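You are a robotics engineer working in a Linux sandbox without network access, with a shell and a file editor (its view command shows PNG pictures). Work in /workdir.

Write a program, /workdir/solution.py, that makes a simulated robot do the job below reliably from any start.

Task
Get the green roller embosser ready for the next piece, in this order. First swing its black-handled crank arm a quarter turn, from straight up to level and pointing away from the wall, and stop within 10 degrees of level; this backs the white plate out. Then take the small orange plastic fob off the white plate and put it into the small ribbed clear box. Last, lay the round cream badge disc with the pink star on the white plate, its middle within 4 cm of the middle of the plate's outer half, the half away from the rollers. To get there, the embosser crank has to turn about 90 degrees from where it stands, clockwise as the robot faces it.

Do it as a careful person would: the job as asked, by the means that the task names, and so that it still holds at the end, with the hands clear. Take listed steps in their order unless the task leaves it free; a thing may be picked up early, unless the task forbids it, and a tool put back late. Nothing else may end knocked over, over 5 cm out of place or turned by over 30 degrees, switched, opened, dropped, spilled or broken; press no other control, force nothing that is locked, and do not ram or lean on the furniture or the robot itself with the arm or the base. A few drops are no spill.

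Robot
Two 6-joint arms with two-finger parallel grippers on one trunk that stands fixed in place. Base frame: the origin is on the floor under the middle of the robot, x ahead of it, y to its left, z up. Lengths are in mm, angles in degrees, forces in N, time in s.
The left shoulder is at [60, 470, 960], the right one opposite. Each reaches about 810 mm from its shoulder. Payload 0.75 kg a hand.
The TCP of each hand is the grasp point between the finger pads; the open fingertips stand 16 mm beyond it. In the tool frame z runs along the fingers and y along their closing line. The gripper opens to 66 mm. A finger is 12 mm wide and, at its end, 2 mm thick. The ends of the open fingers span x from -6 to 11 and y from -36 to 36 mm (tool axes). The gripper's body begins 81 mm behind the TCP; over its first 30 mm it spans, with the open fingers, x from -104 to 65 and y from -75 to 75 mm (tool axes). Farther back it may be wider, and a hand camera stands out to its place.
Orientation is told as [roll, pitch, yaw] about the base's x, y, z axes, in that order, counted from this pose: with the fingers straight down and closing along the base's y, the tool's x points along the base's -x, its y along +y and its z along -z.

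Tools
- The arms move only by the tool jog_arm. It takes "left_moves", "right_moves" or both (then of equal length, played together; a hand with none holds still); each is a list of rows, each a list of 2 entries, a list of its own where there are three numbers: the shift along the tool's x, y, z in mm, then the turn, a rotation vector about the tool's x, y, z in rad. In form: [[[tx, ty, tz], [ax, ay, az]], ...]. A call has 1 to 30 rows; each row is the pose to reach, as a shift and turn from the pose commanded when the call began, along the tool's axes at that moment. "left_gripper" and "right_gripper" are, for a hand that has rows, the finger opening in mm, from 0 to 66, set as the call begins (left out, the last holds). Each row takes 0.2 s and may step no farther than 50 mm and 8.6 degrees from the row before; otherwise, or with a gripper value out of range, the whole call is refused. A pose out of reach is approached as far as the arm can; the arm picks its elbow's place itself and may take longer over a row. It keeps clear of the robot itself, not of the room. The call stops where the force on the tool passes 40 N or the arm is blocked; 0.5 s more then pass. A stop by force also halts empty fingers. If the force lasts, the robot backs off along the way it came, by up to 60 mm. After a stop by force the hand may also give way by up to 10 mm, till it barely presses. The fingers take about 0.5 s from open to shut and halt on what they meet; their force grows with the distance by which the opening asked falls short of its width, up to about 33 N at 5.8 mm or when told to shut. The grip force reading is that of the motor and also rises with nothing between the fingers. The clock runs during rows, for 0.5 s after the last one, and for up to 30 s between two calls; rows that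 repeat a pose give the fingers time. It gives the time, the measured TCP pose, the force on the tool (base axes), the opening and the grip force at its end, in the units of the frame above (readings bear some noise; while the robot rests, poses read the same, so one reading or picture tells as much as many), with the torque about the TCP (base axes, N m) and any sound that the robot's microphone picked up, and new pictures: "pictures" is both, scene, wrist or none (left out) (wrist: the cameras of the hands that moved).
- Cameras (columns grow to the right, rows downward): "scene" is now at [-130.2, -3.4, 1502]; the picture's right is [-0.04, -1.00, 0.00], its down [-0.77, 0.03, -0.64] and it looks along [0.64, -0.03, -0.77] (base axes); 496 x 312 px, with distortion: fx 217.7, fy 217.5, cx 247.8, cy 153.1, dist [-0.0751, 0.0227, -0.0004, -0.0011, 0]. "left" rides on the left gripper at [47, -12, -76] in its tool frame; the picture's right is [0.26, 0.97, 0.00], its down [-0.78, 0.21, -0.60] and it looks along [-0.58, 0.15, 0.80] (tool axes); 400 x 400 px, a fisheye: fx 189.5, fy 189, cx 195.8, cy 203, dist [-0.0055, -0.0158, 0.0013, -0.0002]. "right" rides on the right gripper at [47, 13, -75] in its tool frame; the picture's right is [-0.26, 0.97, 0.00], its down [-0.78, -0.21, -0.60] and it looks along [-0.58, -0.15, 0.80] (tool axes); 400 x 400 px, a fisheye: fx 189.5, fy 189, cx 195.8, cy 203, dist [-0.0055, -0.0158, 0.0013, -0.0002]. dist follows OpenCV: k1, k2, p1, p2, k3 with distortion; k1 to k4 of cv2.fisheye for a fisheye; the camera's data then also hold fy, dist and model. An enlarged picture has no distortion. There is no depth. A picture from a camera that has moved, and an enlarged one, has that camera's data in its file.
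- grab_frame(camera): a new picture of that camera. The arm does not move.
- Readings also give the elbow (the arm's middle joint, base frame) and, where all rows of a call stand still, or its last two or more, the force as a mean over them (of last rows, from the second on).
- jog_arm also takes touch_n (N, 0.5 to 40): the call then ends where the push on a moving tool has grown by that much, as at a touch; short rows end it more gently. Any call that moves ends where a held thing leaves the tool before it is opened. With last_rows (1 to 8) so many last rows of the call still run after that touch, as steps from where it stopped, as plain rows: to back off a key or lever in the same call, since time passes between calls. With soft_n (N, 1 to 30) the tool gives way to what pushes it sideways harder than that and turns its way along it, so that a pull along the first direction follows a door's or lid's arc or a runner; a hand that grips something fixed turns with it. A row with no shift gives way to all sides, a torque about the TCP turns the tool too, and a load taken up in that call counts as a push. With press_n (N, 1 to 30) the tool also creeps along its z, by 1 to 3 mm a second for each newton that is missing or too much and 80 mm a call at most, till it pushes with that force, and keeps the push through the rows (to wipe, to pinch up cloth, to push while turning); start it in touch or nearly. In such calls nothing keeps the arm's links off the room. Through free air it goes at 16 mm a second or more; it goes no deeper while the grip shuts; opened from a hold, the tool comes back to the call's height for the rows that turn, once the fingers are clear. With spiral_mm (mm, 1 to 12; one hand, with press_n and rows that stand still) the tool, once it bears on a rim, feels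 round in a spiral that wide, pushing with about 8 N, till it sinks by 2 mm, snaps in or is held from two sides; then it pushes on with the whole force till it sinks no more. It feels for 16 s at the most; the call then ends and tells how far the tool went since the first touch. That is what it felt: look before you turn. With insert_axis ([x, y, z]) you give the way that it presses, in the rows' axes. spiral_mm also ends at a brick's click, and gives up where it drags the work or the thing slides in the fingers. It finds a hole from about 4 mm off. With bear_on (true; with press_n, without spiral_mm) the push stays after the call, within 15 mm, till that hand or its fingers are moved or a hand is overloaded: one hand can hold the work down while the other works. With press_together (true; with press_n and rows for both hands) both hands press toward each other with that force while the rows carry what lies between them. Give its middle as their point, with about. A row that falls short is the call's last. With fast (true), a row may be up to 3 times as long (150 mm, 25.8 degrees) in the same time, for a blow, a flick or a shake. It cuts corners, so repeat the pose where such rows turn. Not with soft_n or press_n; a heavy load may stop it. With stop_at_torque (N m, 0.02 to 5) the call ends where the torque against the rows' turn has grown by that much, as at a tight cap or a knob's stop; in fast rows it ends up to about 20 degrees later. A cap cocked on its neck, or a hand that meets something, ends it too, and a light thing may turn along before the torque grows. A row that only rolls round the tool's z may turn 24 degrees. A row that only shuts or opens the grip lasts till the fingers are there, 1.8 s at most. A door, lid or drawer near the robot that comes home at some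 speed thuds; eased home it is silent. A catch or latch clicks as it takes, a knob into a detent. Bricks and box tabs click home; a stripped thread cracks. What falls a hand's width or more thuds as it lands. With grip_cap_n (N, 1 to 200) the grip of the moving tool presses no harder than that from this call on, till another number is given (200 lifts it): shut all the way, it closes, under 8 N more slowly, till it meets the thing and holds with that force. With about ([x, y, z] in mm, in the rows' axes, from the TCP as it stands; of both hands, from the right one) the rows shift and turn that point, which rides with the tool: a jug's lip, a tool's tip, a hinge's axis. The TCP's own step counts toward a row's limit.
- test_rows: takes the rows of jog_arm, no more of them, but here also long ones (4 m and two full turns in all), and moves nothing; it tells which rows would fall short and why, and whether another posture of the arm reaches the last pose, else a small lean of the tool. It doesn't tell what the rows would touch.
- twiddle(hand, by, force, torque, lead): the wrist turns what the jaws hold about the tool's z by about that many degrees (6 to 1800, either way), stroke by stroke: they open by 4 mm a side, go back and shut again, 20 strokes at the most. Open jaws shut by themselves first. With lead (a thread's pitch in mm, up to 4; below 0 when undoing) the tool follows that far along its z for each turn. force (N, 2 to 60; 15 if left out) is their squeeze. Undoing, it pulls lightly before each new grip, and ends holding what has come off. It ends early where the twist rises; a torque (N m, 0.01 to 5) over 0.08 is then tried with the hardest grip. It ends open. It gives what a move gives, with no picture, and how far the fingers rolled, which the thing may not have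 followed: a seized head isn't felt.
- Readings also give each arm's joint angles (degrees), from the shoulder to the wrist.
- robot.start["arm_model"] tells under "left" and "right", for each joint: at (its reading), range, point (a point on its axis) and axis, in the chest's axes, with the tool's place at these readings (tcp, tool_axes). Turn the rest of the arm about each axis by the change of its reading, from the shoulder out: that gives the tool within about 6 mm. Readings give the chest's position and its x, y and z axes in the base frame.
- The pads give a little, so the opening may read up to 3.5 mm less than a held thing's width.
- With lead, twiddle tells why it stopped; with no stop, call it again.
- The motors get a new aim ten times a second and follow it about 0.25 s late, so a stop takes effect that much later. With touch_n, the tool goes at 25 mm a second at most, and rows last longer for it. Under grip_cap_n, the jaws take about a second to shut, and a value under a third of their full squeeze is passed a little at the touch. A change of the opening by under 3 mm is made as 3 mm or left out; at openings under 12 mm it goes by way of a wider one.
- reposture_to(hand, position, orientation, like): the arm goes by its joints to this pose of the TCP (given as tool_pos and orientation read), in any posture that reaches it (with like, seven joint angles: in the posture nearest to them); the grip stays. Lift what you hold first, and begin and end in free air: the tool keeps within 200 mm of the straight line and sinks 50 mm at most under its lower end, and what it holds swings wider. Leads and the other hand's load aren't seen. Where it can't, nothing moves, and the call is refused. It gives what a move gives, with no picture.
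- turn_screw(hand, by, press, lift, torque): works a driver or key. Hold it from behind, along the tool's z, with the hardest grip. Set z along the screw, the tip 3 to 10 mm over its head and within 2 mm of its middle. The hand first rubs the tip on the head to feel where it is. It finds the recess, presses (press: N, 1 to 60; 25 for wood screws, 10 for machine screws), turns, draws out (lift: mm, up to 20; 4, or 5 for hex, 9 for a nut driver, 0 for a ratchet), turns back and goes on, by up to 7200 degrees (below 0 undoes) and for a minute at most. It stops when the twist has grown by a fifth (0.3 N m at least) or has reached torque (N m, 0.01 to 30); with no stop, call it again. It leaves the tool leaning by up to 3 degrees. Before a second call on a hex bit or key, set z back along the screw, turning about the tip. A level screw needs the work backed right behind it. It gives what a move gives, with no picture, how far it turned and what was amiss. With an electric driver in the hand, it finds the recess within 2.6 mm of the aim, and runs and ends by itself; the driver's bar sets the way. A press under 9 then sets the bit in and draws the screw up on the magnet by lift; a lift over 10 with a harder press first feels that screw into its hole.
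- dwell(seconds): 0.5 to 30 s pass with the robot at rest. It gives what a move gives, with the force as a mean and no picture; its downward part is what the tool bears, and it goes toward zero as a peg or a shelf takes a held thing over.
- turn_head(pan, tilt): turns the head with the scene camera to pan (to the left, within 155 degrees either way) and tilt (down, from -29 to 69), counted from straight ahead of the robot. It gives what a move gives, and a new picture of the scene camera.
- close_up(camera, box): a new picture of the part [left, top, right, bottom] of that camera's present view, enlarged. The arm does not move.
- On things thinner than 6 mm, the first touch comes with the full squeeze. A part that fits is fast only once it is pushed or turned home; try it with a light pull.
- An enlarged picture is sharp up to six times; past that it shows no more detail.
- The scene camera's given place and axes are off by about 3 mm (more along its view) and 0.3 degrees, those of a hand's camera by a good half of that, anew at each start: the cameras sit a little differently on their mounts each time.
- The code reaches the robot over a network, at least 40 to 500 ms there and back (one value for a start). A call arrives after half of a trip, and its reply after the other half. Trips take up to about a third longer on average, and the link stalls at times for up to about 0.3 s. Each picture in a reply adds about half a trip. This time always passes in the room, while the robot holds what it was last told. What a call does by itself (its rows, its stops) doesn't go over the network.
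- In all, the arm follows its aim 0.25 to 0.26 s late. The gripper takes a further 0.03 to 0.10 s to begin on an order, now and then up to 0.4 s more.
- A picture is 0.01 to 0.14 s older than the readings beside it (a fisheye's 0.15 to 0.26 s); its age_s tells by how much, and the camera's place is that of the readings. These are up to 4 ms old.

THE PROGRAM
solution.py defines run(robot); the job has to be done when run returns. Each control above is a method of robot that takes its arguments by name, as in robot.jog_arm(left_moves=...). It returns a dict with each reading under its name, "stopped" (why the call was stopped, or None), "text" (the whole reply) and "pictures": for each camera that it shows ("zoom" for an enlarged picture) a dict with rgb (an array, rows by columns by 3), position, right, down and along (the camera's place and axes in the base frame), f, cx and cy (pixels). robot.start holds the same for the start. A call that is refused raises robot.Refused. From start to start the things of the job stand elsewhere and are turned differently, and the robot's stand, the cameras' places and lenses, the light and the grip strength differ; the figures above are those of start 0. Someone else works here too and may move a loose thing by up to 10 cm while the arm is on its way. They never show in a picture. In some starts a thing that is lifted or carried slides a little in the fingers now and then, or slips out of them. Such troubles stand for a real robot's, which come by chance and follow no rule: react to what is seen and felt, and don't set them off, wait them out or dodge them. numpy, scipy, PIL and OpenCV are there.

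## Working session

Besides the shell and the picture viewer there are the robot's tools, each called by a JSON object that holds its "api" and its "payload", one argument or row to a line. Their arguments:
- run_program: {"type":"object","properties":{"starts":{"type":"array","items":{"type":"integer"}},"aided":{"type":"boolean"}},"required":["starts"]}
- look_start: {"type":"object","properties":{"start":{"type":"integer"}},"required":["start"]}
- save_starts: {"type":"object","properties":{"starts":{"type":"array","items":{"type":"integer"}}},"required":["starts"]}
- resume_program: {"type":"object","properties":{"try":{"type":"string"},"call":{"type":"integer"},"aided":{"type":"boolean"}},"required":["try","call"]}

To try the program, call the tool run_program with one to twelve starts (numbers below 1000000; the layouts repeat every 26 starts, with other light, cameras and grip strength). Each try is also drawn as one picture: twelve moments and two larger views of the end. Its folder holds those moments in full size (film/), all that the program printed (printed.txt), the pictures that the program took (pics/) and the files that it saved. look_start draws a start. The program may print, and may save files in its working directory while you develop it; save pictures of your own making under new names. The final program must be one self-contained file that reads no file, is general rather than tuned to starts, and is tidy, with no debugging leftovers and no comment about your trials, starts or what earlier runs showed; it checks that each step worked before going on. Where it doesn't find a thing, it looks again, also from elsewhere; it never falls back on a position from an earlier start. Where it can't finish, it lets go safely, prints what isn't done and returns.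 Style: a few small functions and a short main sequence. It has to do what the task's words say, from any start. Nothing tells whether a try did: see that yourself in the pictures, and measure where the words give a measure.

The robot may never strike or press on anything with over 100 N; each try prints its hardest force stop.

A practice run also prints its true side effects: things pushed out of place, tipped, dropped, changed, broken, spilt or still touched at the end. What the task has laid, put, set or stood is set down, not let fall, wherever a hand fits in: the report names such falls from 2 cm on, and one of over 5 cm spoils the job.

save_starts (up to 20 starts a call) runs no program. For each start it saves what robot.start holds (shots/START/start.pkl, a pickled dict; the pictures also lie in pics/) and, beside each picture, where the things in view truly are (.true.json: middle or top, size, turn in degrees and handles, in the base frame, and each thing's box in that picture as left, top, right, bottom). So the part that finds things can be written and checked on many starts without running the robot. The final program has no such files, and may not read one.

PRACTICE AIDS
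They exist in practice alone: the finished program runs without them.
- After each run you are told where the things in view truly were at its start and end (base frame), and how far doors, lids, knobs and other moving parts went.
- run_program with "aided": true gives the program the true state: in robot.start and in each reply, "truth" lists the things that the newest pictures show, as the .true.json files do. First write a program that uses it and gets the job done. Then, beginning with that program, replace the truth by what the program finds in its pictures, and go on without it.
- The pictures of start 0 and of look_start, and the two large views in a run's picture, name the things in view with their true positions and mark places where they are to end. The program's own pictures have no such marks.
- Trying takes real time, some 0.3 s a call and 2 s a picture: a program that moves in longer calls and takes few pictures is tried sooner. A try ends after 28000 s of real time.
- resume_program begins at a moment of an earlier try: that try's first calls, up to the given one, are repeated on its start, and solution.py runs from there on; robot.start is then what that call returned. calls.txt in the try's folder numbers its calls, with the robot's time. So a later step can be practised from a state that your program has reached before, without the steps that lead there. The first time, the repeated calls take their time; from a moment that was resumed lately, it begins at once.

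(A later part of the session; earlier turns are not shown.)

```bash
cd /workdir; cat dev/sol.py
```

```text
"""Turns the embosser's crank level, puts the fob into the box and lays the badge on the plate.

Lengths are in mm, angles in degrees. The work is planned in the embosser's frame: origin on the
bench under the rollers, x along them towards the crank, y against the plate's way out, z up.
The head camera finds that frame; the hand cameras tell where each hand truly is in it.
A hand's pose is the point between its fingertips ("tip") and the matrix of its tool axes.
"""
from collections import namedtuple

import cv2
import numpy as np
from scipy import ndimage
from scipy.optimize import least_squares
from scipy.spatial import ConvexHull
from scipy.spatial.transform import Rotation

X, Y, Z = np.eye(3)
ORIGIN = np.zeros(3)
FIXED = (0, 0, 0, 0)

DOWN = np.diag([-1.0, 1.0, -1.0])   # tool axes with the fingers straight down
TIP = np.array([2.7, 0, 16])        # between the fingertips, from the TCP in tool axes
WRIST = 216                         # from the tip back to the wrist's centre
REACH = 598                         # farthest the wrist is sent from the shoulder
OPEN = 66
SAG = 28                            # the soft arm may trail this far below its aim
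SQUEEZE = 16                        # N, on the fob and the badge
RIM, BOX_INSIDE = 50, 40            # the box's height and half its inner width
FEED = 0.306                        # the plate's travel for each degree of the crank
LEVEL = 90                          # the crank's goal, from straight up


class Trouble(Exception):
    """A step went wrong and has to be begun anew."""


# ---------------------------------------------------------------- geometry

def turn(vector):
    """Rotation matrix of a rotation vector in degrees."""
    return Rotation.from_rotvec(vector, degrees=True).as_matrix()


def turn_between(start, end):
    """Rotation vector in degrees that takes one orientation to the other."""
    return Rotation.from_matrix(end @ start.T).as_rotvec(degrees=True)


def unit(vectors):
    return vectors / (np.linalg.norm(vectors, axis=-1, keepdims=True) + 1e-9)


def apart(a, b):
    """Level distance of two points."""
    return np.hypot(a[0] - b[0], a[1] - b[1])


def grid(reach, step):
    """Level offsets that fill a square."""
    line = np.arange(-reach, reach + 0.1, step)
    return np.array([(x, y, 0) for x in line for y in line])


def between(start, end, step):
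    """Poses after start up to end, at most step and 8 degrees apart."""
    shift, twist = end[0] - start[0], turn_between(start[1], end[1])
    count = int(max(np.linalg.norm(shift) / step, np.linalg.norm(twist) / 8)) + 1
    return [(start[0] + shift * k / count, turn(twist * k / count) @ start[1]) for k in range(1, count + 1)]


def posture(heading, lean):
    """Tool axes of a hand that faces heading, with its fingertips leaning that way."""
    return turn(heading * Z) @ turn(-lean * Y) @ DOWN


def block(hx, hy, radius, bottom, top, bevel=0.2):
    """Corners of a bevelled block with a rounded outline."""
    angles = np.radians(np.arange(7.5, 360, 15))
    c, s = np.cos(angles), np.sin(angles)
    levels = (bevel, bottom), (0, bottom + bevel), (0, top - bevel), (bevel, top)
    rings = [(inset, max(radius - inset, 0.1), z) for inset, z in levels]
    return np.vstack([np.c_[np.sign(c) * (hx - inset - r) + r * c, np.sign(s) * (hy - inset - r) + r * s, z + 0 * c]
                      for inset, r, z in rings])


def finger_points(width, side, lengths):
    """Points on a finger at these lengths from its end, from the tip in tool axes."""
    return np.array([(x * (5.5 + 0.28 * s), side * (width / 2 + y), -s) for s in lengths
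                     for x in (-1, 0, 1) for y in (0.13 * s, 1.5 + 0.46 * min(s, 60))])


def hand_points(width):
    """Points on the fingers and a little outside the gripper's body, from the tip in tool axes."""
    body = [(x, y, z) for x in np.linspace(-112, 70, 12) for y in np.linspace(-81, 81, 11) for z in (-92, -127)]
    return np.vstack([finger_points(width, side, range(0, 90, 3)) for side in (-1, 1)] + [body])


class Part:
    """A convex shape of one colour. Its pose is x, y, z and an angle about its axis."""

    def __init__(self, name, corners, colour, pose=FIXED, axis=Z):
        self.name, self.corners, self.colour, self.axis = name, corners, colour, axis
        self.pose = np.array(pose, float)
        self.low, self.high = corners.min(0), corners.max(0)

    @property
    def axes(self):
        return turn(self.pose[3] * self.axis)

    def outside(self, local):
        return local @ self.axes.T + self.pose[:3]

    def inside(self, points):
        return (points - self.pose[:3]) @ self.axes

    def covers(self, points, margin=0):
        """Which points lie over or under the part."""
        local = self.inside(points)
        return ((local > self.low - margin) & (local < self.high + margin))[..., :2].all(-1)

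    def hides(self, points, eye):
        """Which points the part, unmoved, hides from eye."""
        way = eye - points + 1e-9
        near, far = (self.low - points) / way, (self.high - points) / way
        return np.maximum(np.minimum(near, far).max(1), 0) < np.minimum(np.maximum(near, far).min(1), 1)

    def outline(self, eye):
        """Points on the silhouette seen from eye and their outward normals, in the part's axes."""
        eye = self.inside(eye)
        rays = self.corners - eye
        ahead = unit(np.clip(eye, self.low, self.high) - eye)
        across = np.linalg.svd(ahead[None])[2][1:]
        ring = self.corners[ConvexHull(rays @ across.T / (rays @ ahead)[:, None]).vertices]
        edges = np.roll(ring, -1, 0) - ring
        lengths = np.linalg.norm(edges, axis=1)
        ends = np.cumsum(lengths)
        along = np.arange(0.1, ends[-1], min(ends[-1] / 60, 8))
        k = np.searchsorted(ends, along)
        points = ring[k] + edges[k] * (1 - (ends[k] - along) / lengths[k])[:, None]
        normals = unit(np.cross(edges[k], points - eye))
        return points, normals * np.sign(np.sum(normals * (points - self.corners.mean(0)), 1))[:, None]


class Thing(Part):
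    """A loose part, which looks different at these angles and may bear a colour on its top."""

    def __init__(self, name, corners, colour, angles, mark=None):
        super().__init__(name, corners, colour)
        self.angles, self.mark, self.seen = angles, mark, False


BASE = Part("base", block(89.3, 209.5, 5.5, 3, 16.3), "green")
HOUSING = Part("housing", block(88.5, 43, 5, 15, 156.5, 6), "green")
FINGERS = [Part("finger", finger_points(OPEN, side, (0, 16)), "black") for side in (-1, 1)]


# ---------------------------------------------------------------- pictures

def colours(rgb, dark):
    """One image for each colour of interest; NaN where the robot, darker than dark, is in the way."""
    image = cv2.GaussianBlur(np.asarray(rgb, np.float32), (0, 0), 0.7)
    unclipped = image[image.max(2) < 250]
    level = unclipped.sum(1)
    image /= np.median(unclipped[level >= np.percentile(level, 72)], axis=0) + 1
    r, g, b = image.transpose(2, 0, 1)
    total = r + g + b + 0.15
    green, pink = 300 * (g - r) / total, 300 * (r + b - 2 * g) / total
    tinted = ndimage.binary_dilation((green > 14) | (pink > 35) | (r - b > 0.12 * total), iterations=2)
    smoky = 3 * cv2.GaussianBlur(np.clip(pink, -10, 15), (0, 0), 1) - 90 * np.log(total)
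    found = {"green": green, "white": -green, "pink": pink, "orange": 300 * (r - b) / total - np.abs(pink),
             "cream": 120 * (r + g - 1.2 * b), "smoky": np.where(tinted, np.nan, smoky)}
    robot = ndimage.binary_dilation(ndimage.binary_opening((image.max(2) < dark) & (green < 10)), iterations=2)
    found = {name: np.where(robot, np.nan, value) for name, value in found.items()}
    return {**found, "black": -40 * np.minimum(total, 2)}


class View:
    """A picture with its camera's place and axes."""

    def __init__(self, picture, dark=0):
        self.lens, self.colours = picture, colours(picture["rgb"], dark)
        self.eye = np.array(picture["position"], float)
        self.axes = np.array([picture["right"], picture["down"], picture["along"]], float)

    def move(self, start, end, rotation):
        """Turns the camera about start and carries that point to end."""
        self.eye, self.axes = end + rotation @ (self.eye - start), self.axes @ rotation.T
        return self

    def pixels(self, points):
        x, y, z = np.moveaxis((points - self.eye) @ self.axes.T, -1, 0)
        model, k = self.lens.get("model"), self.lens.get("dist")
        if model == "fisheye":
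            angle = np.arctan2(np.hypot(x, y), z)
            square = np.minimum(angle, 1.2) ** 2
            scale = angle * (1 + k[0] * square + k[1] * square**2) / (np.hypot(x, y) + 1e-9)
        else:
            scale = 1 / np.maximum(z, 1e-3)
            if model:
                square = (x * x + y * y) * scale**2
                scale = scale * (1 + k[0] * square + k[1] * square**2)
        f = self.lens["f"]
        return np.stack([x * scale * f + self.lens["cx"], y * scale * self.lens.get("fy", f) + self.lens["cy"]], -1)

    def value(self, colour, pixels):
        return ndimage.map_coordinates(self.colours[colour], [pixels[..., 1], pixels[..., 0]], order=1, cval=np.nan)

    def shows(self, part, shifts=ORIGIN[None]):
        """For each shift of the part, how clearly its colour ends at its outline, from -1 to 1."""
        local, outward = part.outline(self.eye)
        inner, outer = (self.value(part.colour, self.pixels(part.outside(local + d * outward) + shifts[:, None]))
                        for d in (-3, 3))
        return np.nan_to_num((inner - outer) / np.hypot(inner - outer, 12)).mean(1)

    def edges(self, part, span):
        """Matches a part's outline with the steepest fall of its colour within span pixels."""
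        local, outward = part.outline(self.eye)
        points = part.outside(local)
        start = self.pixels(points)
        normals = unit(self.pixels(part.outside(local + 0.3 * outward)) - start)
        steps = np.arange(-span - 1.5, span + 1.6, 0.5)
        values = self.value(part.colour, start[:, None] + normals[:, None] * steps[:, None])
        fall = np.nan_to_num(values[:, :-4] - values[:, 4:])
        k = fall[:, 1:-1].argmax(1) + 1
        before, peak, after = (fall[np.arange(len(k)), k + d] for d in (-1, 0, 1))
        found = (peak > 6) & (np.minimum(before, after) > 0) & (peak >= np.maximum(before, after))
        if part not in (HOUSING, *FINGERS):
            found &= ~HOUSING.hides(points, self.eye)
        offset = steps[k + 2] + 0.25 * (before - after) / np.minimum(before - 2 * peak + after, -1e-6)
        return local[found], (start + normals * offset[:, None])[found], normals[found], len(local)


def fit(view, parts, spans, pivot=ORIGIN, camera_doubt=(0,) * 6):
    """Moves the camera (about pivot) and the parts till their outlines lie on the picture's edges.

    parts maps each part to the doubt in its pose. Returns the camera's shift and turn, and for
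    each part the share of its outline that was matched.
    """
    doubt = np.concatenate([camera_doubt, *parts.values()]).astype(float)
    guess = np.concatenate([np.zeros(6), *(part.pose for part in parts)])
    free, eye, axes = doubt > 0, view.eye, view.axes

    def apply(step):
        state = guess.copy()
        state[free] += step * doubt[free]
        view.eye, view.axes = eye, axes
        view.move(pivot, pivot + state[:3], turn(state[3:6]))
        for part, pose in zip(parts, state[6:].reshape(-1, 4)):
            part.pose = pose
        return state[:3], turn(state[3:6])

    def misses(part):
        local, seen, normals, _ = matches[part]
        return np.sum((view.pixels(part.outside(local)) - seen) * normals, 1)

    def cost(step, scale):
        apply(step)
        miss = np.concatenate([misses(part) for part in parts]) / scale
        return np.r_[miss / np.sqrt(1 + miss**2), 1.5 * step]

    step = np.zeros(free.sum())
    for span in spans:
        matches = {part: view.edges(part, span) for part in parts}
        step = least_squares(cost, step, args=(span / 2,), max_nfev=8).x
        shift, twist = apply(step)
    return shift, twist, {part: np.sum(np.abs(misses(part)) < 1.5) / matches[part][3] for part in parts}


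def scan(view, part, entry, values):
    """Sets one entry of a part's pose to the value at which it shows best; returns how well."""
    def score(value):
        part.pose[entry] = value
        return view.shows(part)[0]
    return score(max(values, key=score))


def green_patch(view):
    """Pixels of the largest green patch."""
    labels, _ = ndimage.label(ndimage.binary_opening(view.colours["green"] > 18))
    sizes = np.bincount(labels.ravel(), minlength=2)[1:]
    return np.argwhere(labels == 1 + sizes.argmax())[:, ::-1]


# ---------------------------------------------------------------- the bench

class Bench:
    """What is known of the embosser and the loose things, and the head camera's looks at them."""

    def __init__(self, robot):
        self.robot = robot
        self.frame = Part("embosser", np.vstack([BASE.corners, HOUSING.corners]), "green")
        self.plate = Part("plate", block(68, 85, 1, 21, 31), "white")
        self.handle = Part("crank handle", block(10, 10, 10, 25, 98, 1)[:, [2, 0, 1]] + 75 * Z, "black", (90, 0, 125, 0), X)
        self.fob = Thing("fob", block(14.2, 20.5, 5, 0, 7.5, 2), "orange", range(0, 180, 15), "orange")
        self.box = Thing("box", block(42.3, 42.3, 8, 0, 47.5), "smoky", range(-30, 60, 15))
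        self.badge = Thing("badge", block(27.7, 27.7, 27.7, 0, 4), "cream", [0], "pink")
        self.things = self.fob, self.box, self.badge
        self.wide, self.located = None, False

    def floor(self, points):
        """Height of the bench, the embosser's base or its plate at these points."""
        return np.max([part.covers(points) * part.high[2] for part in (BASE, self.plate)], axis=0)

    def lowest(self, tip, points, margin=0, into_box=False):
        """The lowest height of a hand's tip at which points round it clear all that stands here."""
        points = points + tip * (1, 1, 0)
        x, y, z = points.T
        tops = [part.covers(points, margin) * part.high[2] for part in (BASE, HOUSING, self.plate)]
        _, out, up = self.handle.outside(75 * Z)
        crank = (np.abs(x - 140) < 52 + margin) & (np.abs(y - out / 2) < abs(out) / 2 + 12 + margin)
        hollow = into_box & (np.abs(self.box.inside(points))[:, :2] < BOX_INSIDE).all(1)
        box = self.box.seen & self.box.covers(points, margin + 3) & ~hollow
        return np.max(np.max([*tops, crank * (max(up, 125) + 12), box * RIM], axis=0) - z)

    def search(self, view, thing, centre, reach):
        """Puts a thing where it shows best within reach of centre; returns how well it shows."""
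        tile, best, pose = grid(14, 4), 0, thing.pose
        for spot in np.r_[centre[:2], 0] + grid(32 * (reach // 32), 32):
            shifts = tile + self.floor(spot + tile)[:, None] * Z
< truncated lines 321-449 >
...xcess = np.hypot(x, y) - np.sqrt(max(REACH**2 - z**2, 0))
        return tip - max(excess, 0) * unit(np.array([x, y, 0])), axes

    def send(self, aims, step=40, grip=None, **options):
        """Moves the aim through poses of the base frame and lets the arm settle."""
        poses = [self.aim]
        for aim in aims:
            poses += between(poses[-1], self.within_reach(*aim), step)
        poses = poses[1:] + poses[-1:] * 2
        self.resting = False
        if grip is not None:
            options[self.side + "_gripper"] = float(grip)
        for first in range(0, len(poses), 30):
            (tip, axes), chunk = self.aim, poses[first:first + 30]
            rows = [[((p - r @ TIP - tip) @ axes + TIP).tolist(), (np.radians(turn_between(axes, r)) @ axes).tolist()]
                    for p, r in chunk]
            reply = self.robot.jog_arm(**{self.side + "_moves": rows}, **options)
            self.note(reply)
            stopped = reply["stopped"] or np.linalg.norm(self.read[0] - chunk[-1][0]) > 2 * SAG
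            self.aim = self.read if stopped else chunk[-1]
            if self.held and self.width < self.held.high[0]:
                name, self.held = self.held.name, None
                raise Trouble(f"the {name} slipped out")
            if stopped:
                raise Trouble(f"the {self.side} arm was stopped: {reply['stopped']}")

    def go(self, tip, axes, step=40):
        self.send([self.as_read(tip, axes)], step)

    def nudge(self, tip, axes=None, step=10):
        """Moves the aim by what the true pose lacks, which makes up for the joints' friction."""
        goal = self.as_read(tip, self.axes if axes is None else axes)
        self.send([(self.aim[0] + goal[0] - self.read[0], goal[1] @ self.read[1].T @ self.aim[1])], step)

    def grip(self, opening, force=200):
        self.send([self.aim] * 4, grip=opening, grip_cap_n=force)

    def travel(self, tip, axes):
        """Goes to a pose by a way that passes over everything on the bench."""
        shape = hand_points(OPEN)
        way = [(self.tip, self.axes)] + between((self.tip, self.axes), (tip, axes), 25)
        clear = [self.bench.lowest(p, shape @ r.T, 15) + SAG + 8 for p, r in way]
        heights = ndimage.maximum_filter1d(clear, 3)
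        way = [(np.r_[p[:2], max(p[2], height)], r) for (p, r), height in zip(way, heights)]
        self.send([self.as_read(*pose) for pose in way + [(tip, axes)]], 26 if self.held else 40)
        self.doubt = max(self.doubt, 2.5)

    def rise(self, height):
        self.go(self.tip + (height + SAG) * Z, self.axes, step=12)

    def rest(self):
        """Takes the empty hand up beside the head, out of the head camera's way, and opens it."""
        if self.resting:
            return
        frame, place = self.bench.frame, self.mirror * (280, 380, 1145)
        if self.bench.located:
            self.travel(frame.inside(place), frame.axes.T @ DOWN)
        self.send([(place, DOWN)], grip=OPEN)
        self.resting = True

    def view(self):
        """A picture from the hand, its camera placed by the fingertips and then by the embosser."""
        view = View(self.robot.grab_frame(camera=self.side)["pictures"][self.side], dark=0.3)
        view.move(self.read[0], ORIGIN, self.read[1].T)
        eye = view.eye
        if self.width > OPEN - 1:
            error, _, shares = fit(view, dict.fromkeys(FINGERS, FIXED), (8, 4, 2), ORIGIN, (3, 3, 3, 0, 0, 0))
            if min(shares.values()) > 0.5:
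                self.mount_errors.append(error)
        view.eye = eye + np.median(self.mount_errors or [ORIGIN], axis=0)
        view.move(ORIGIN, self.tip, self.axes)
        self.align(view, {}, [span for span in (24, 16, 12, 8, 4, 2) if span <= 5 * self.doubt + 4])
        return view

    def align(self, view, parts, spans):
        """Corrects the hand's true pose from the outlines of the embosser and these parts."""
        parts = {BASE: FIXED, HOUSING: FIXED, self.bench.plate: (0, 0.5, 0, 0), **parts}
        shift, twist, _ = fit(view, parts, spans, self.tip, np.repeat([3, 1], 3) * self.doubt)
        self.shift, self.twist = self.shift + shift, twist @ self.twist

    def look(self, target):
        """Measures a thing, the handle or the plate, and the hand's own pose, with the hand's camera."""
        view, bench = self.view(), self.bench
        if target is bench.handle:
            if scan(view, target, 3, target.pose[3] + np.arange(-30, 31, 2)) < 0.3:
                raise Trouble("the hand camera does not see the crank handle")
            self.align(view, {target: (0, 0, 0, 5)}, (6, 4, 2))
        elif target is not bench.plate:
            if not bench.find(view, target):
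                raise Trouble(f"the hand camera does not see the {target.name}")
            self.align(view, {target: (10, 10, 0, 10)}, (10, 7, 4, 2))
        self.doubt = 1


# ---------------------------------------------------------------- choosing postures

Choice = namedtuple("Choice", "cost lean tip axes")


def choices(arm, point, headings, width, into_box=False):
    """Postures that bring a hand down to point, each with a cost; in the box it may stay higher."""
    shape, found = hand_points(width), []
    x, y, _ = point - arm.bench.frame.inside(arm.shoulder)
    for heading in headings:
        swivel = abs((heading - np.degrees(np.arctan2(y, x)) + 180) % 360 - 180)
        for lean in range(0, 50, 5) if swivel < 100 else ():
            axes = posture(heading, lean)
            for ahead in (0, 6, 12) if into_box else (0,):
                tip = point + ahead * turn(heading * Z)[:, 0]
                tip[2] = max(arm.bench.lowest(tip, shape @ axes.T, into_box=into_box), tip[2])
                gap = tip[2] - point[2]
                stretch = np.linalg.norm(arm.stretch(*arm.as_read(tip + 40 * Z, axes)))
                if stretch < REACH - 6 and gap < (38 if into_box else 5):
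                    strain = (max(stretch - 555, 0) / 15) ** 2
                    found.append(Choice(strain + lean / 8 + swivel / 60 + gap / 2 + ahead / 12, lean, tip, axes))
    return found


def grasps(arm, thing):
    if thing is arm.bench.badge:
        return [c for c in choices(arm, thing.pose[:3], range(0, 360, 15), OPEN) if c.lean <= 30]
    across, along = (choices(arm, thing.pose[:3], thing.pose[3] + np.array(h), OPEN) for h in ((90, 270), (0, 180)))
    return across + [c._replace(cost=c.cost + 12) for c in along]


def badge_goal(bench):
    """On the plate's outer half, as far from the housing as leaves the whole badge on the plate."""
    return bench.plate.outside(np.array([0, bench.plate.low[1] + 35, bench.plate.high[2]]))


def releases(arm, thing):
    bench = arm.bench
    if thing is bench.badge:
        return choices(arm, badge_goal(bench), range(0, 360, 15), OPEN)
    width = (arm.width if arm.held else 2 * thing.high[0]) + 6
    return choices(arm, bench.box.pose[:3] + 3 * Z, bench.box.pose[3] + np.arange(0, 360, 15), width, into_box=True)


def best_release(options, lean):
    """The cheapest release for a thing grasped at this lean; another lean sets it down tilted."""
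    priced = [c._replace(cost=c.cost + abs(c.lean - lean) / 5) for c in options]
    return min(priced, key=lambda c: c.cost, default=None)


def best_grasp(arm, thing):
    """The grasp that is cheapest together with the release after it."""
    ends = releases(arm, thing)
    priced = [c._replace(cost=c.cost + best_release(ends, c.lean).cost) for c in grasps(arm, thing) if ends]
    return min(priced, key=lambda c: c.cost, default=None)


# ---------------------------------------------------------------- the steps

def home_in(arm, target, choose, heights):
    """Comes down over a target by stages, looking at each and following if it has been moved."""
    for _ in range(6):
        planned, choice = target.pose[:3].copy(), choose()
        if choice is None:
            raise Trouble(f"the {target.name} is out of reach")
        arm.travel(np.r_[choice.tip[:2], planned[2] + heights[0]], choice.axes)
        for stage, height in enumerate([*heights[1:], *heights[-1:] * 5]):
            arm.look(target)
            if apart(target.pose, planned) > 10 or target.pose[2] != planned[2]:
                break
            tip = choice.tip + target.pose[:3] - planned
            if stage >= len(heights) - 1 and apart(arm.tip, tip) < 1.5 + 0.3 * (stage - len(heights) + 1):
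                return choice._replace(tip=tip)
            arm.nudge(np.r_[tip[:2], planned[2] + height], choice.axes if stage < 2 else None)
    raise Trouble(f"the hand cannot get over the {target.name}")


def touch_down(arm, tip):
    """Lowers the hand till it rests lightly on something; tells whether that is the surface at tip."""
    arm.nudge(tip + 4 * Z, step=5)
    for _ in range(10):
        before = arm.tip[2]
        arm.nudge(arm.tip - 2.5 * Z)
        if before - arm.tip[2] < 1 and arm.read[0][2] - arm.aim[0][2] > 2:
            break
    return abs(arm.tip[2] - tip[2]) < 7


def pick(arm, thing):
    choice = home_in(arm, thing, lambda: best_grasp(arm, thing), (70, 35, 16))
    place = thing.pose.copy()
    landed = touch_down(arm, choice.tip)
    arm.look(thing)
    if not landed or apart(thing.pose, place) > 6:
        arm.rise(20)
        raise Trouble(f"the fingers are not round the {thing.name}")
    arm.grip(0, SQUEEZE)
    if not 2 * thing.high[0] - 5 < arm.width < 2 * thing.high[1] + 5:
        release(arm, OPEN)
        raise Trouble(f"the fingers missed the {thing.name}")
    arm.held, arm.grasp = thing, choice
    arm.rise(15)


def release(arm, opening):
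    arm.held = None
    arm.grip(min(opening, OPEN))
    arm.rise(45)


def lay_down(arm, choice):
    touch_down(arm, choice.tip)
    release(arm, OPEN)


def lower_into_box(arm, choice):
    for height in max(choice.tip[2], 28), choice.tip[2] + 2:
        arm.nudge(np.r_[choice.tip[:2], height], step=6)
    if arm.tip[2] > choice.tip[2] + 12:
        arm.rise(RIM)
        raise Trouble("the hand does not get into the box")
    release(arm, arm.width + 7)


def put_back(arm):
    """Returns what the hand holds to where it was taken from."""
    arm.travel(arm.grasp.tip + 40 * Z, arm.grasp.axes)
    arm.view()
    arm.nudge(arm.grasp.tip + 16 * Z)
    lay_down(arm, arm.grasp)


def overview(arm):
    """Looks down on the bench from high over the plate's end, on the arm's own side."""
    arm.travel(np.array([-40, -190, 250]) + arm.mirror * (0, 70, 0), posture(-arm.mirror[1] * 40, 10))
    view = arm.view()
    arm.doubt = 1
    return view


def carry(arms, thing, target, heights, set_down):
    """Takes a thing to its target with the arm that suits best."""
    plans = [(plan.cost, arm) for arm in arms if (plan := best_grasp(arm, thing))]
    if not plans:
        raise Trouble(f"no arm can take the {thing.name} to the {target.name}")
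    _, arm = min(plans, key=lambda plan: plan[0])
    if arm.doubt > 3:
        overview(arm)
    pick(arm, thing)
    set_down(arm, home_in(arm, target, lambda: best_release(releases(arm, thing), arm.grasp.lean), heights))


def take_handle(arm, axes):
    handle = arm.bench.handle

    def place(back):
        return handle.outside(np.array([62, 0, 75])) + (9 - back) * axes[:, 2]

    arm.travel(place(80), axes)
    for back in 45, 22, 0:
        arm.look(handle)
        arm.nudge(place(back), axes)
    arm.nudge(place(0))
    arm.grip(0)
    if not 13 < arm.width < 28:
        raise Trouble("the fingers missed the crank handle")


def swing_handle(arm, sweep):
    """Rolls the hand with the handle along its arc, then makes up what the camera shows to lack."""
    bench, pivot = arm.bench, arm.bench.handle.pose[:3]
    arc = [(pivot + r @ (arm.tip - pivot), r @ arm.axes) for r in turn(np.linspace(0, sweep, 12)[:, None] * X)]
    arm.send([arm.as_read(*pose) for pose in arc])
    bench.handle.pose[3] += sweep
    bench.plate.pose[1] -= FEED * sweep
    end, arm.doubt = arc[-1][0], 2.5
    onward = unit(np.cross(X, end - pivot))
    for _ in range(3):
        arm.view()
        lack = (end - arm.tip) @ onward
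        if abs(lack) < 3:
            break
        arm.nudge(arm.tip + lack * onward)


def turn_crank(arms, bench):
    """Brings the crank level in strokes of up to 45 degrees, which keep the wrist in easy reach."""
    arm = min(arms, key=lambda arm: apart(arm.shoulder, bench.frame.pose))
    if arm.doubt > 3:
        overview(arm)
    for _ in range(4):
        lack = LEVEL - bench.handle.pose[3]
        if abs(lack) < 4:
            break
        try:
            take_handle(arm, turn((10 - np.clip(lack, 10, 45)) * X) @ posture(0, 25))
            swing_handle(arm, np.clip(LEVEL - bench.handle.pose[3], -45, 47))
        finally:
            arm.send([arm.read], grip=OPEN)
            arm.go(arm.tip + (SAG + 35) * Z - 25 * arm.axes[:, 2], arm.axes, step=20)
        arm.look(bench.handle)


def move_fob(arms, bench):
    if not (bench.fob.seen and bench.box.seen):
        raise Trouble("the fob or the box is not to be seen")
    carry(arms, bench.fob, bench.box, (RIM + 55, RIM + 30, RIM + 16), lower_into_box)


def move_badge(arms, bench):
    if not bench.badge.seen:
        raise Trouble("the badge is not to be seen")
    carry(arms, bench.badge, bench.plate, (70, 35, 16), lay_down)


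def crank_is_level(bench):
    return abs(bench.handle.pose[3] - LEVEL) < 7


def fob_is_in_box(bench):
    return bench.fob.seen and bench.box.seen and bench.box.covers(bench.fob.pose[:3], -8)


def badge_is_on_plate(bench):
    return bench.badge.seen and apart(bench.badge.pose, badge_goal(bench) + 8 * Y) < 25


Step = namedtuple("Step", "name done do")
STEPS = [Step("turn the crank level", crank_is_level, turn_crank),
         Step("put the fob into the box", fob_is_in_box, move_fob),
         Step("lay the badge on the plate", badge_is_on_plate, move_badge)]


def take_stock(arms, bench):
    """Empties the hands, takes them away and looks at everything; returns the steps that are left."""
    for arm in arms:
        if arm.held:
            put_back(arm)
        arm.rest()
    bench.survey()
    for arm in arms:
        missing = [thing for thing in bench.things if not thing.seen]
        if missing:
            view = overview(arm)
            for thing in missing:
                thing.seen = bench.find(view, thing)
            arm.rest()
    return [step for step in STEPS if not step.done(bench)]


def run(robot):
    bench = Bench(robot)
    arms = [Arm(robot, side, bench) for side in ("left", "right")]
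    left = STEPS
    for rounds_left in reversed(range(12)):
        try:
            left = take_stock(arms, bench)
            if not left or not rounds_left:
                break
            left[0].do(arms, bench)
        except (Trouble, robot.Refused) as trouble:
            print("Trouble:", trouble)
    print("Not done: " + "; ".join(step.name for step in left) if left else "All done.")
```

```bash
cd /workdir; cat dev/dbg.py; cat dev/build.sh; ls runs; ls runs/010_start0
```

```text
# ======== debug tail
import pickle as _pk, time as _tm
np.set_printoptions(precision=1, suppress=True, linewidth=200)
TRUTH = True
_F = open("log.txt", "w"); _P = []; _S = {}
def _log(*a): print(*a, file=_F, flush=True)
class _Rob:
    def __init__(s, r): s.r = r; s.start = r.start; s.Refused = r.Refused; s.n = 0
    def __getattr__(s, k):
        def f(**kw):
            if k == 'jog_arm' and 'truth' in s.start and TRUTH: kw['pictures'] = 'scene'
            rep = getattr(s.r, k)(**kw); s.n += 1; _S["rep"] = rep
            if "t" in rep: _S["t"] = rep["t"]
            if rep.get("truth"): _S["truth"] = rep["truth"]
            if rep.get("stopped") or "out of reach" in rep["text"]: _log("   TEXT", rep["text"][:500].replace("\n", " | "))
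            return rep
        return f
def _tr():
    if "truth" not in _S: return ""
    o = _S.setdefault("o", np.array(next((t for t in _S["truth"] if t["name"] == "embosser crank"), {"pivot": [0, 0, 0]})["pivot"]) - [90, 0, 125])
    out = []
    for t in _S["truth"]:
        if t["name"][:3] in ("pre", "rib", "pri"): out.append(f"{t['name'][:3]}{np.array(t['centre']) - o}y{t['yaw']:.0f}t{t['tilt']}")
        if t["name"] == "embosser crank": out.append(f"crank {180 - t['now']:.1f}")
    new = [x for x in out if x not in _S.get("old", [])]; _S["old"] = out
    return " TRUE " + " ".join(new) if new else ""
def _wrap(owner, name, after=None, before=None):
    old = owner[name] if isinstance(owner, dict) else getattr(owner, name)
    def new(*a, **k):
        if before: before(*a, **k)
        try: r = old(*a, **k)
        except Trouble as e:
            _log("!!", name, e); raise
        if after: after(r, *a, **k)
        return r
    if isinstance(owner, dict): owner[name] = new
    else: setattr(owner, name, new)
def _sent(r, arm, aims, *a, **k):
    rep = _S["rep"]
    _log(f"  #{arm.robot.n} t{_S['t']:.0f} {arm.side[0]} tip{arm.tip} lag{arm.read[0] - arm.aim[0]} rot{turn_between(arm.aim[1], arm.read[1])} w{arm.width} f{np.array(rep[arm.side + '_ft_force'])} g{rep[arm.side + '_grip_force']} s{np.linalg.norm(arm.stretch(*arm.read)):.0f}" + (_tr() if TRUTH else ""))
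def _viewed(v, arm):
    _S["view"] = v; _keep(f"{arm.robot.n} view", v, arm.bench)
def _keep(tag, v, b):
    _P.append(dict(tag=tag, pic=v.lens, eye=v.eye, axes=v.axes, poses={k: getattr(b, k).pose.copy() for k in ("plate", "handle", "fob", "box", "badge")}, truth=_S.get("truth")))
def _looked(r, arm, t):
    _P.pop(); _keep(f"{arm.robot.n} {t.name}", _S["view"], arm.bench)
    _log(f"  #{arm.robot.n} LOOK {t.name}{t.pose} sc{_S['view'].shows(t)[0]:.2f} tip{arm.tip} shift{arm.shift} twist{turn_between(np.eye(3), arm.twist)}" + _tr())
def _closed(r, b): _S["zoom"] = r[0]
def _surveyed(r, b):
    _keep(f"{b.robot.n} survey", _S["zoom"], b)
    _log(f"#{b.robot.n} SURVEY frame{b.frame.pose} crank {b.handle.pose[3]:.1f} plate {b.plate.pose[1]:.1f}", *[f"{t.name}{t.pose}{_S['zoom'].shows(t)[0]:.2f}" if t.seen else t.name + " unseen" for t in (b.fob, b.box, b.badge)], _tr())
def _homed(c, arm, t, *a): _log(f"  HOMED {t.name} cost {c.cost:.1f} lean {c.lean} heading {np.degrees(np.arctan2(-c.axes[0, 1] * 1, c.axes[1, 1])):.0f} tip{c.tip}")
_wrap(Arm, "send", _sent); _wrap(Arm, "view", _viewed); _wrap(Arm, "look", _looked); _wrap(Bench, "close_up", _closed); _wrap(Bench, "survey", _surveyed)
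_wrap(globals(), "home_in", _homed)
for _n in ("take_handle", "swing_handle", "put_back", "pick", "touch_down", "release", "overview", "lower_into_box"):
    _wrap(globals(), _n, before=lambda *a, _n=_n, **k: _log(_n.upper()))
_run = run
def run(robot):
    try: _run(_Rob(robot))
    finally:
        _pk.dump(_P, open("views.pkl", "wb")); _log("END", _S.get("t"), "cpu", _tm.process_time())
#!/bin/sh
cd /workdir; if [ "$1" = clean ]; then cp dev/sol.py solution.py; else cat dev/sol.py dev/dbg.py > solution.py; fi
002_start1
004_start0
005_start0
005_start2
005_start9
006_start0
006_start3
006_start8
007_start2
008_start0
008_start1
008_start10
008_start13
008_start3
008_start5
008_start6
008_start7
008_start8
008_start9
009_start0
009_start5
009_start6
010_start0
010_start5
010_start6
calls.txt
film
film.png
log.txt
pics
printed.txt
solution.py
views.pkl
```

```bash
cd /workdir; sed -n 315,455p dev/sol.py
```

```text
    def search(self, view, thing, centre, reach):
        """Puts a thing where it shows best within reach of centre; returns how well it shows."""
        tile, best, pose = grid(14, 4), 0, thing.pose
        for spot in np.r_[centre[:2], 0] + grid(32 * (reach // 32), 32):
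            shifts = tile + self.floor(spot + tile)[:, None] * Z
            if thing.mark:
                top = (spot + shifts + thing.high[2] * Z)[:, None] + grid(6, 12)
                shifts = shifts[view.value(thing.mark, view.pixels(top)).mean(1) > 15]
            for angle in thing.angles if len(shifts) else ():
                thing.pose = np.r_[spot, angle]
                scores = view.shows(thing, shifts) - thing.seen * apart(spot, centre) / 1000
                if scores.max() > best:
                    best, pose = scores.max(), np.r_[spot + shifts[scores.argmax()], angle]
        thing.pose = pose
        return best

    def find(self, view, thing):
        """Looks for a thing, round where it has just been seen if it has; tells whether it is there."""
        last = thing.pose
        if thing.seen:
            found = self.search(view, thing, last, 0) > 0.55 or self.search(view, thing, last, 130) > 0.25
        else:
            found = self.search(view, thing, self.plate.pose, 330) > 0.52
        if found:
            fit(view, {thing: (10, 10, 0, 20)}, (5, 3, 2))
        else:
            thing.pose = last
        return found

    def face(self, point):
        """Turns the head to a point of the base frame."""
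        x, y, z = point - self.wide.eye
        pan, tilt = np.degrees([np.arctan2(y, x), np.arctan2(-z, np.hypot(x, y))])
        self.turn_head(pan, np.clip(tilt, -29, 69))

    def turn_head(self, pan, tilt):
        self.wide = View(self.robot.turn_head(pan=float(pan), tilt=float(tilt))["pictures"]["scene"])

    def close_up(self):
        """An enlarged view of the embosser and the bench round it, with its camera fitted to them."""
        room = self.wide.pixels(self.frame.outside(np.vstack([block(235, 325, 50, 0, 50) + (35, -95, 0), (200, 0, 225)])))
        size = self.wide.colours["green"].shape[::-1]
        box = np.r_[np.clip(room.min(0), 0, size), np.clip(room.max(0), 0, size)]
        view = View(self.robot.close_up(camera="scene", box=[int(v) for v in box])["pictures"]["zoom"])
        view.move(self.frame.pose[:3], ORIGIN, self.frame.axes.T)
        fit_to = {BASE: FIXED, HOUSING: FIXED}
        shift, twist, shares = fit(view, fit_to, (12, 8, 4, 2, 2), ORIGIN, (30, 30, 30, 0.3, 0.3, 5))
        return view, shift, twist, shares[BASE] > 0.45

    def place_frame(self):
        """Places the frame roughly, from how far the green patch reaches in each direction."""
        view, patch = self.wide, green_patch(self.wide)
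        if len(patch) < 400:
            return False
        angles = np.radians(np.arange(0, 360, 10))
        ways = np.array([np.cos(angles), np.sin(angles)])
        extent = (patch @ ways).max(0) + 2

        def miss(pose):
            self.frame.pose = pose
            return (view.pixels(self.frame.outside(self.frame.corners)) @ ways).max(0) - extent

        ray = np.r_[(patch.mean(0) - (view.lens["cx"], view.lens["cy"])) / view.lens["f"], 1] @ view.axes
        self.frame.pose = least_squares(miss, np.r_[view.eye + 800 * unit(ray), 0], loss="soft_l1").x
        return True

    def find_embosser(self):
        for pan, tilt in (10, 48), (40, 45), (-30, 45), (10, 25), (80, 40), (-70, 40):
            self.turn_head(pan, tilt)
            if self.place_frame():
                self.face(self.frame.outside(np.array([0, -90, 30])))
                if self.place_frame():
                    _, shift, twist, found = self.close_up()
                    self.frame.pose[3] -= turn_between(np.eye(3), twist)[2]
                    self.frame.pose[:3] = self.frame.outside(-shift)
                    self.located = found
                    if found:
                        return
        raise Trouble("the embosser is not to be seen")

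    def survey(self):
        """Measures the crank, the plate and the loose things with the head camera."""
        if not self.located:
            self.find_embosser()
        view, _, _, self.located = self.close_up()
        if not self.located or scan(view, self.handle, 3, range(-45, 150, 2)) < 0.3:
            raise Trouble("the head camera does not see the crank")
        scan(view, self.plate, 1, range(-130, 0, 2))
        fit(view, {self.handle: (0, 0, 0, 5), self.plate: (0, 5, 0, 0)}, (4, 2))
        for thing in self.things:
            thing.seen = False
            thing.seen = self.find(view, thing)


# ---------------------------------------------------------------- the arms

class Arm:
    """One arm. Its readings and its aim are kept in the base frame, its true pose in the embosser's."""

    def __init__(self, robot, side, bench):
        self.robot, self.side, self.bench = robot, side, bench
        self.mirror = np.array([1, 1 if side == "left" else -1, 1])
        self.shoulder = self.mirror * (60, 470, 960)
        self.shift, self.twist, self.doubt = ORIGIN, np.eye(3), 5
        self.mount_errors, self.resting = [], False
        self.held = self.grasp = None
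        self.note(robot.start)
        self.aim = self.read

    def note(self, reply):
        axes = Rotation.from_euler("xyz", reply[self.side + "_orientation"], degrees=True).as_matrix() @ DOWN
        self.read = np.array(reply[self.side + "_tool_pos"]) + axes @ TIP, axes
        self.width = reply[self.side + "_width"]

    @property
    def tip(self):
        return self.bench.frame.inside(self.read[0]) + self.shift

    @property
    def axes(self):
        return self.twist @ self.bench.frame.axes.T @ self.read[1]

    def as_read(self, tip, axes):
        """What the readings will be when the hand is truly at this pose."""
        return self.bench.frame.outside(tip - self.shift), self.bench.frame.axes @ self.twist.T @ axes

    def stretch(self, tip, axes):
        """From the shoulder to the wrist, for a pose of the base frame."""
        return tip - WRIST * axes[:, 2] - self.shoulder

    def within_reach(self, tip, axes):
        """The pose, drawn level towards the shoulder if it is too far."""
        x, y, z = self.stretch(tip, axes)
        excess = np.hypot(x, y) - np.sqrt(max(REACH**2 - z**2, 0))
        return tip - max(excess, 0) * unit(np.array([x, y, 0])), axes

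    def send(self, aims, step=40, grip=None, **options):
        """Moves the aim through poses of the base frame and lets the arm settle."""
        poses = [self.aim]
        for aim in aims:
            poses += between(poses[-1], self.within_reach(*aim), step)
```

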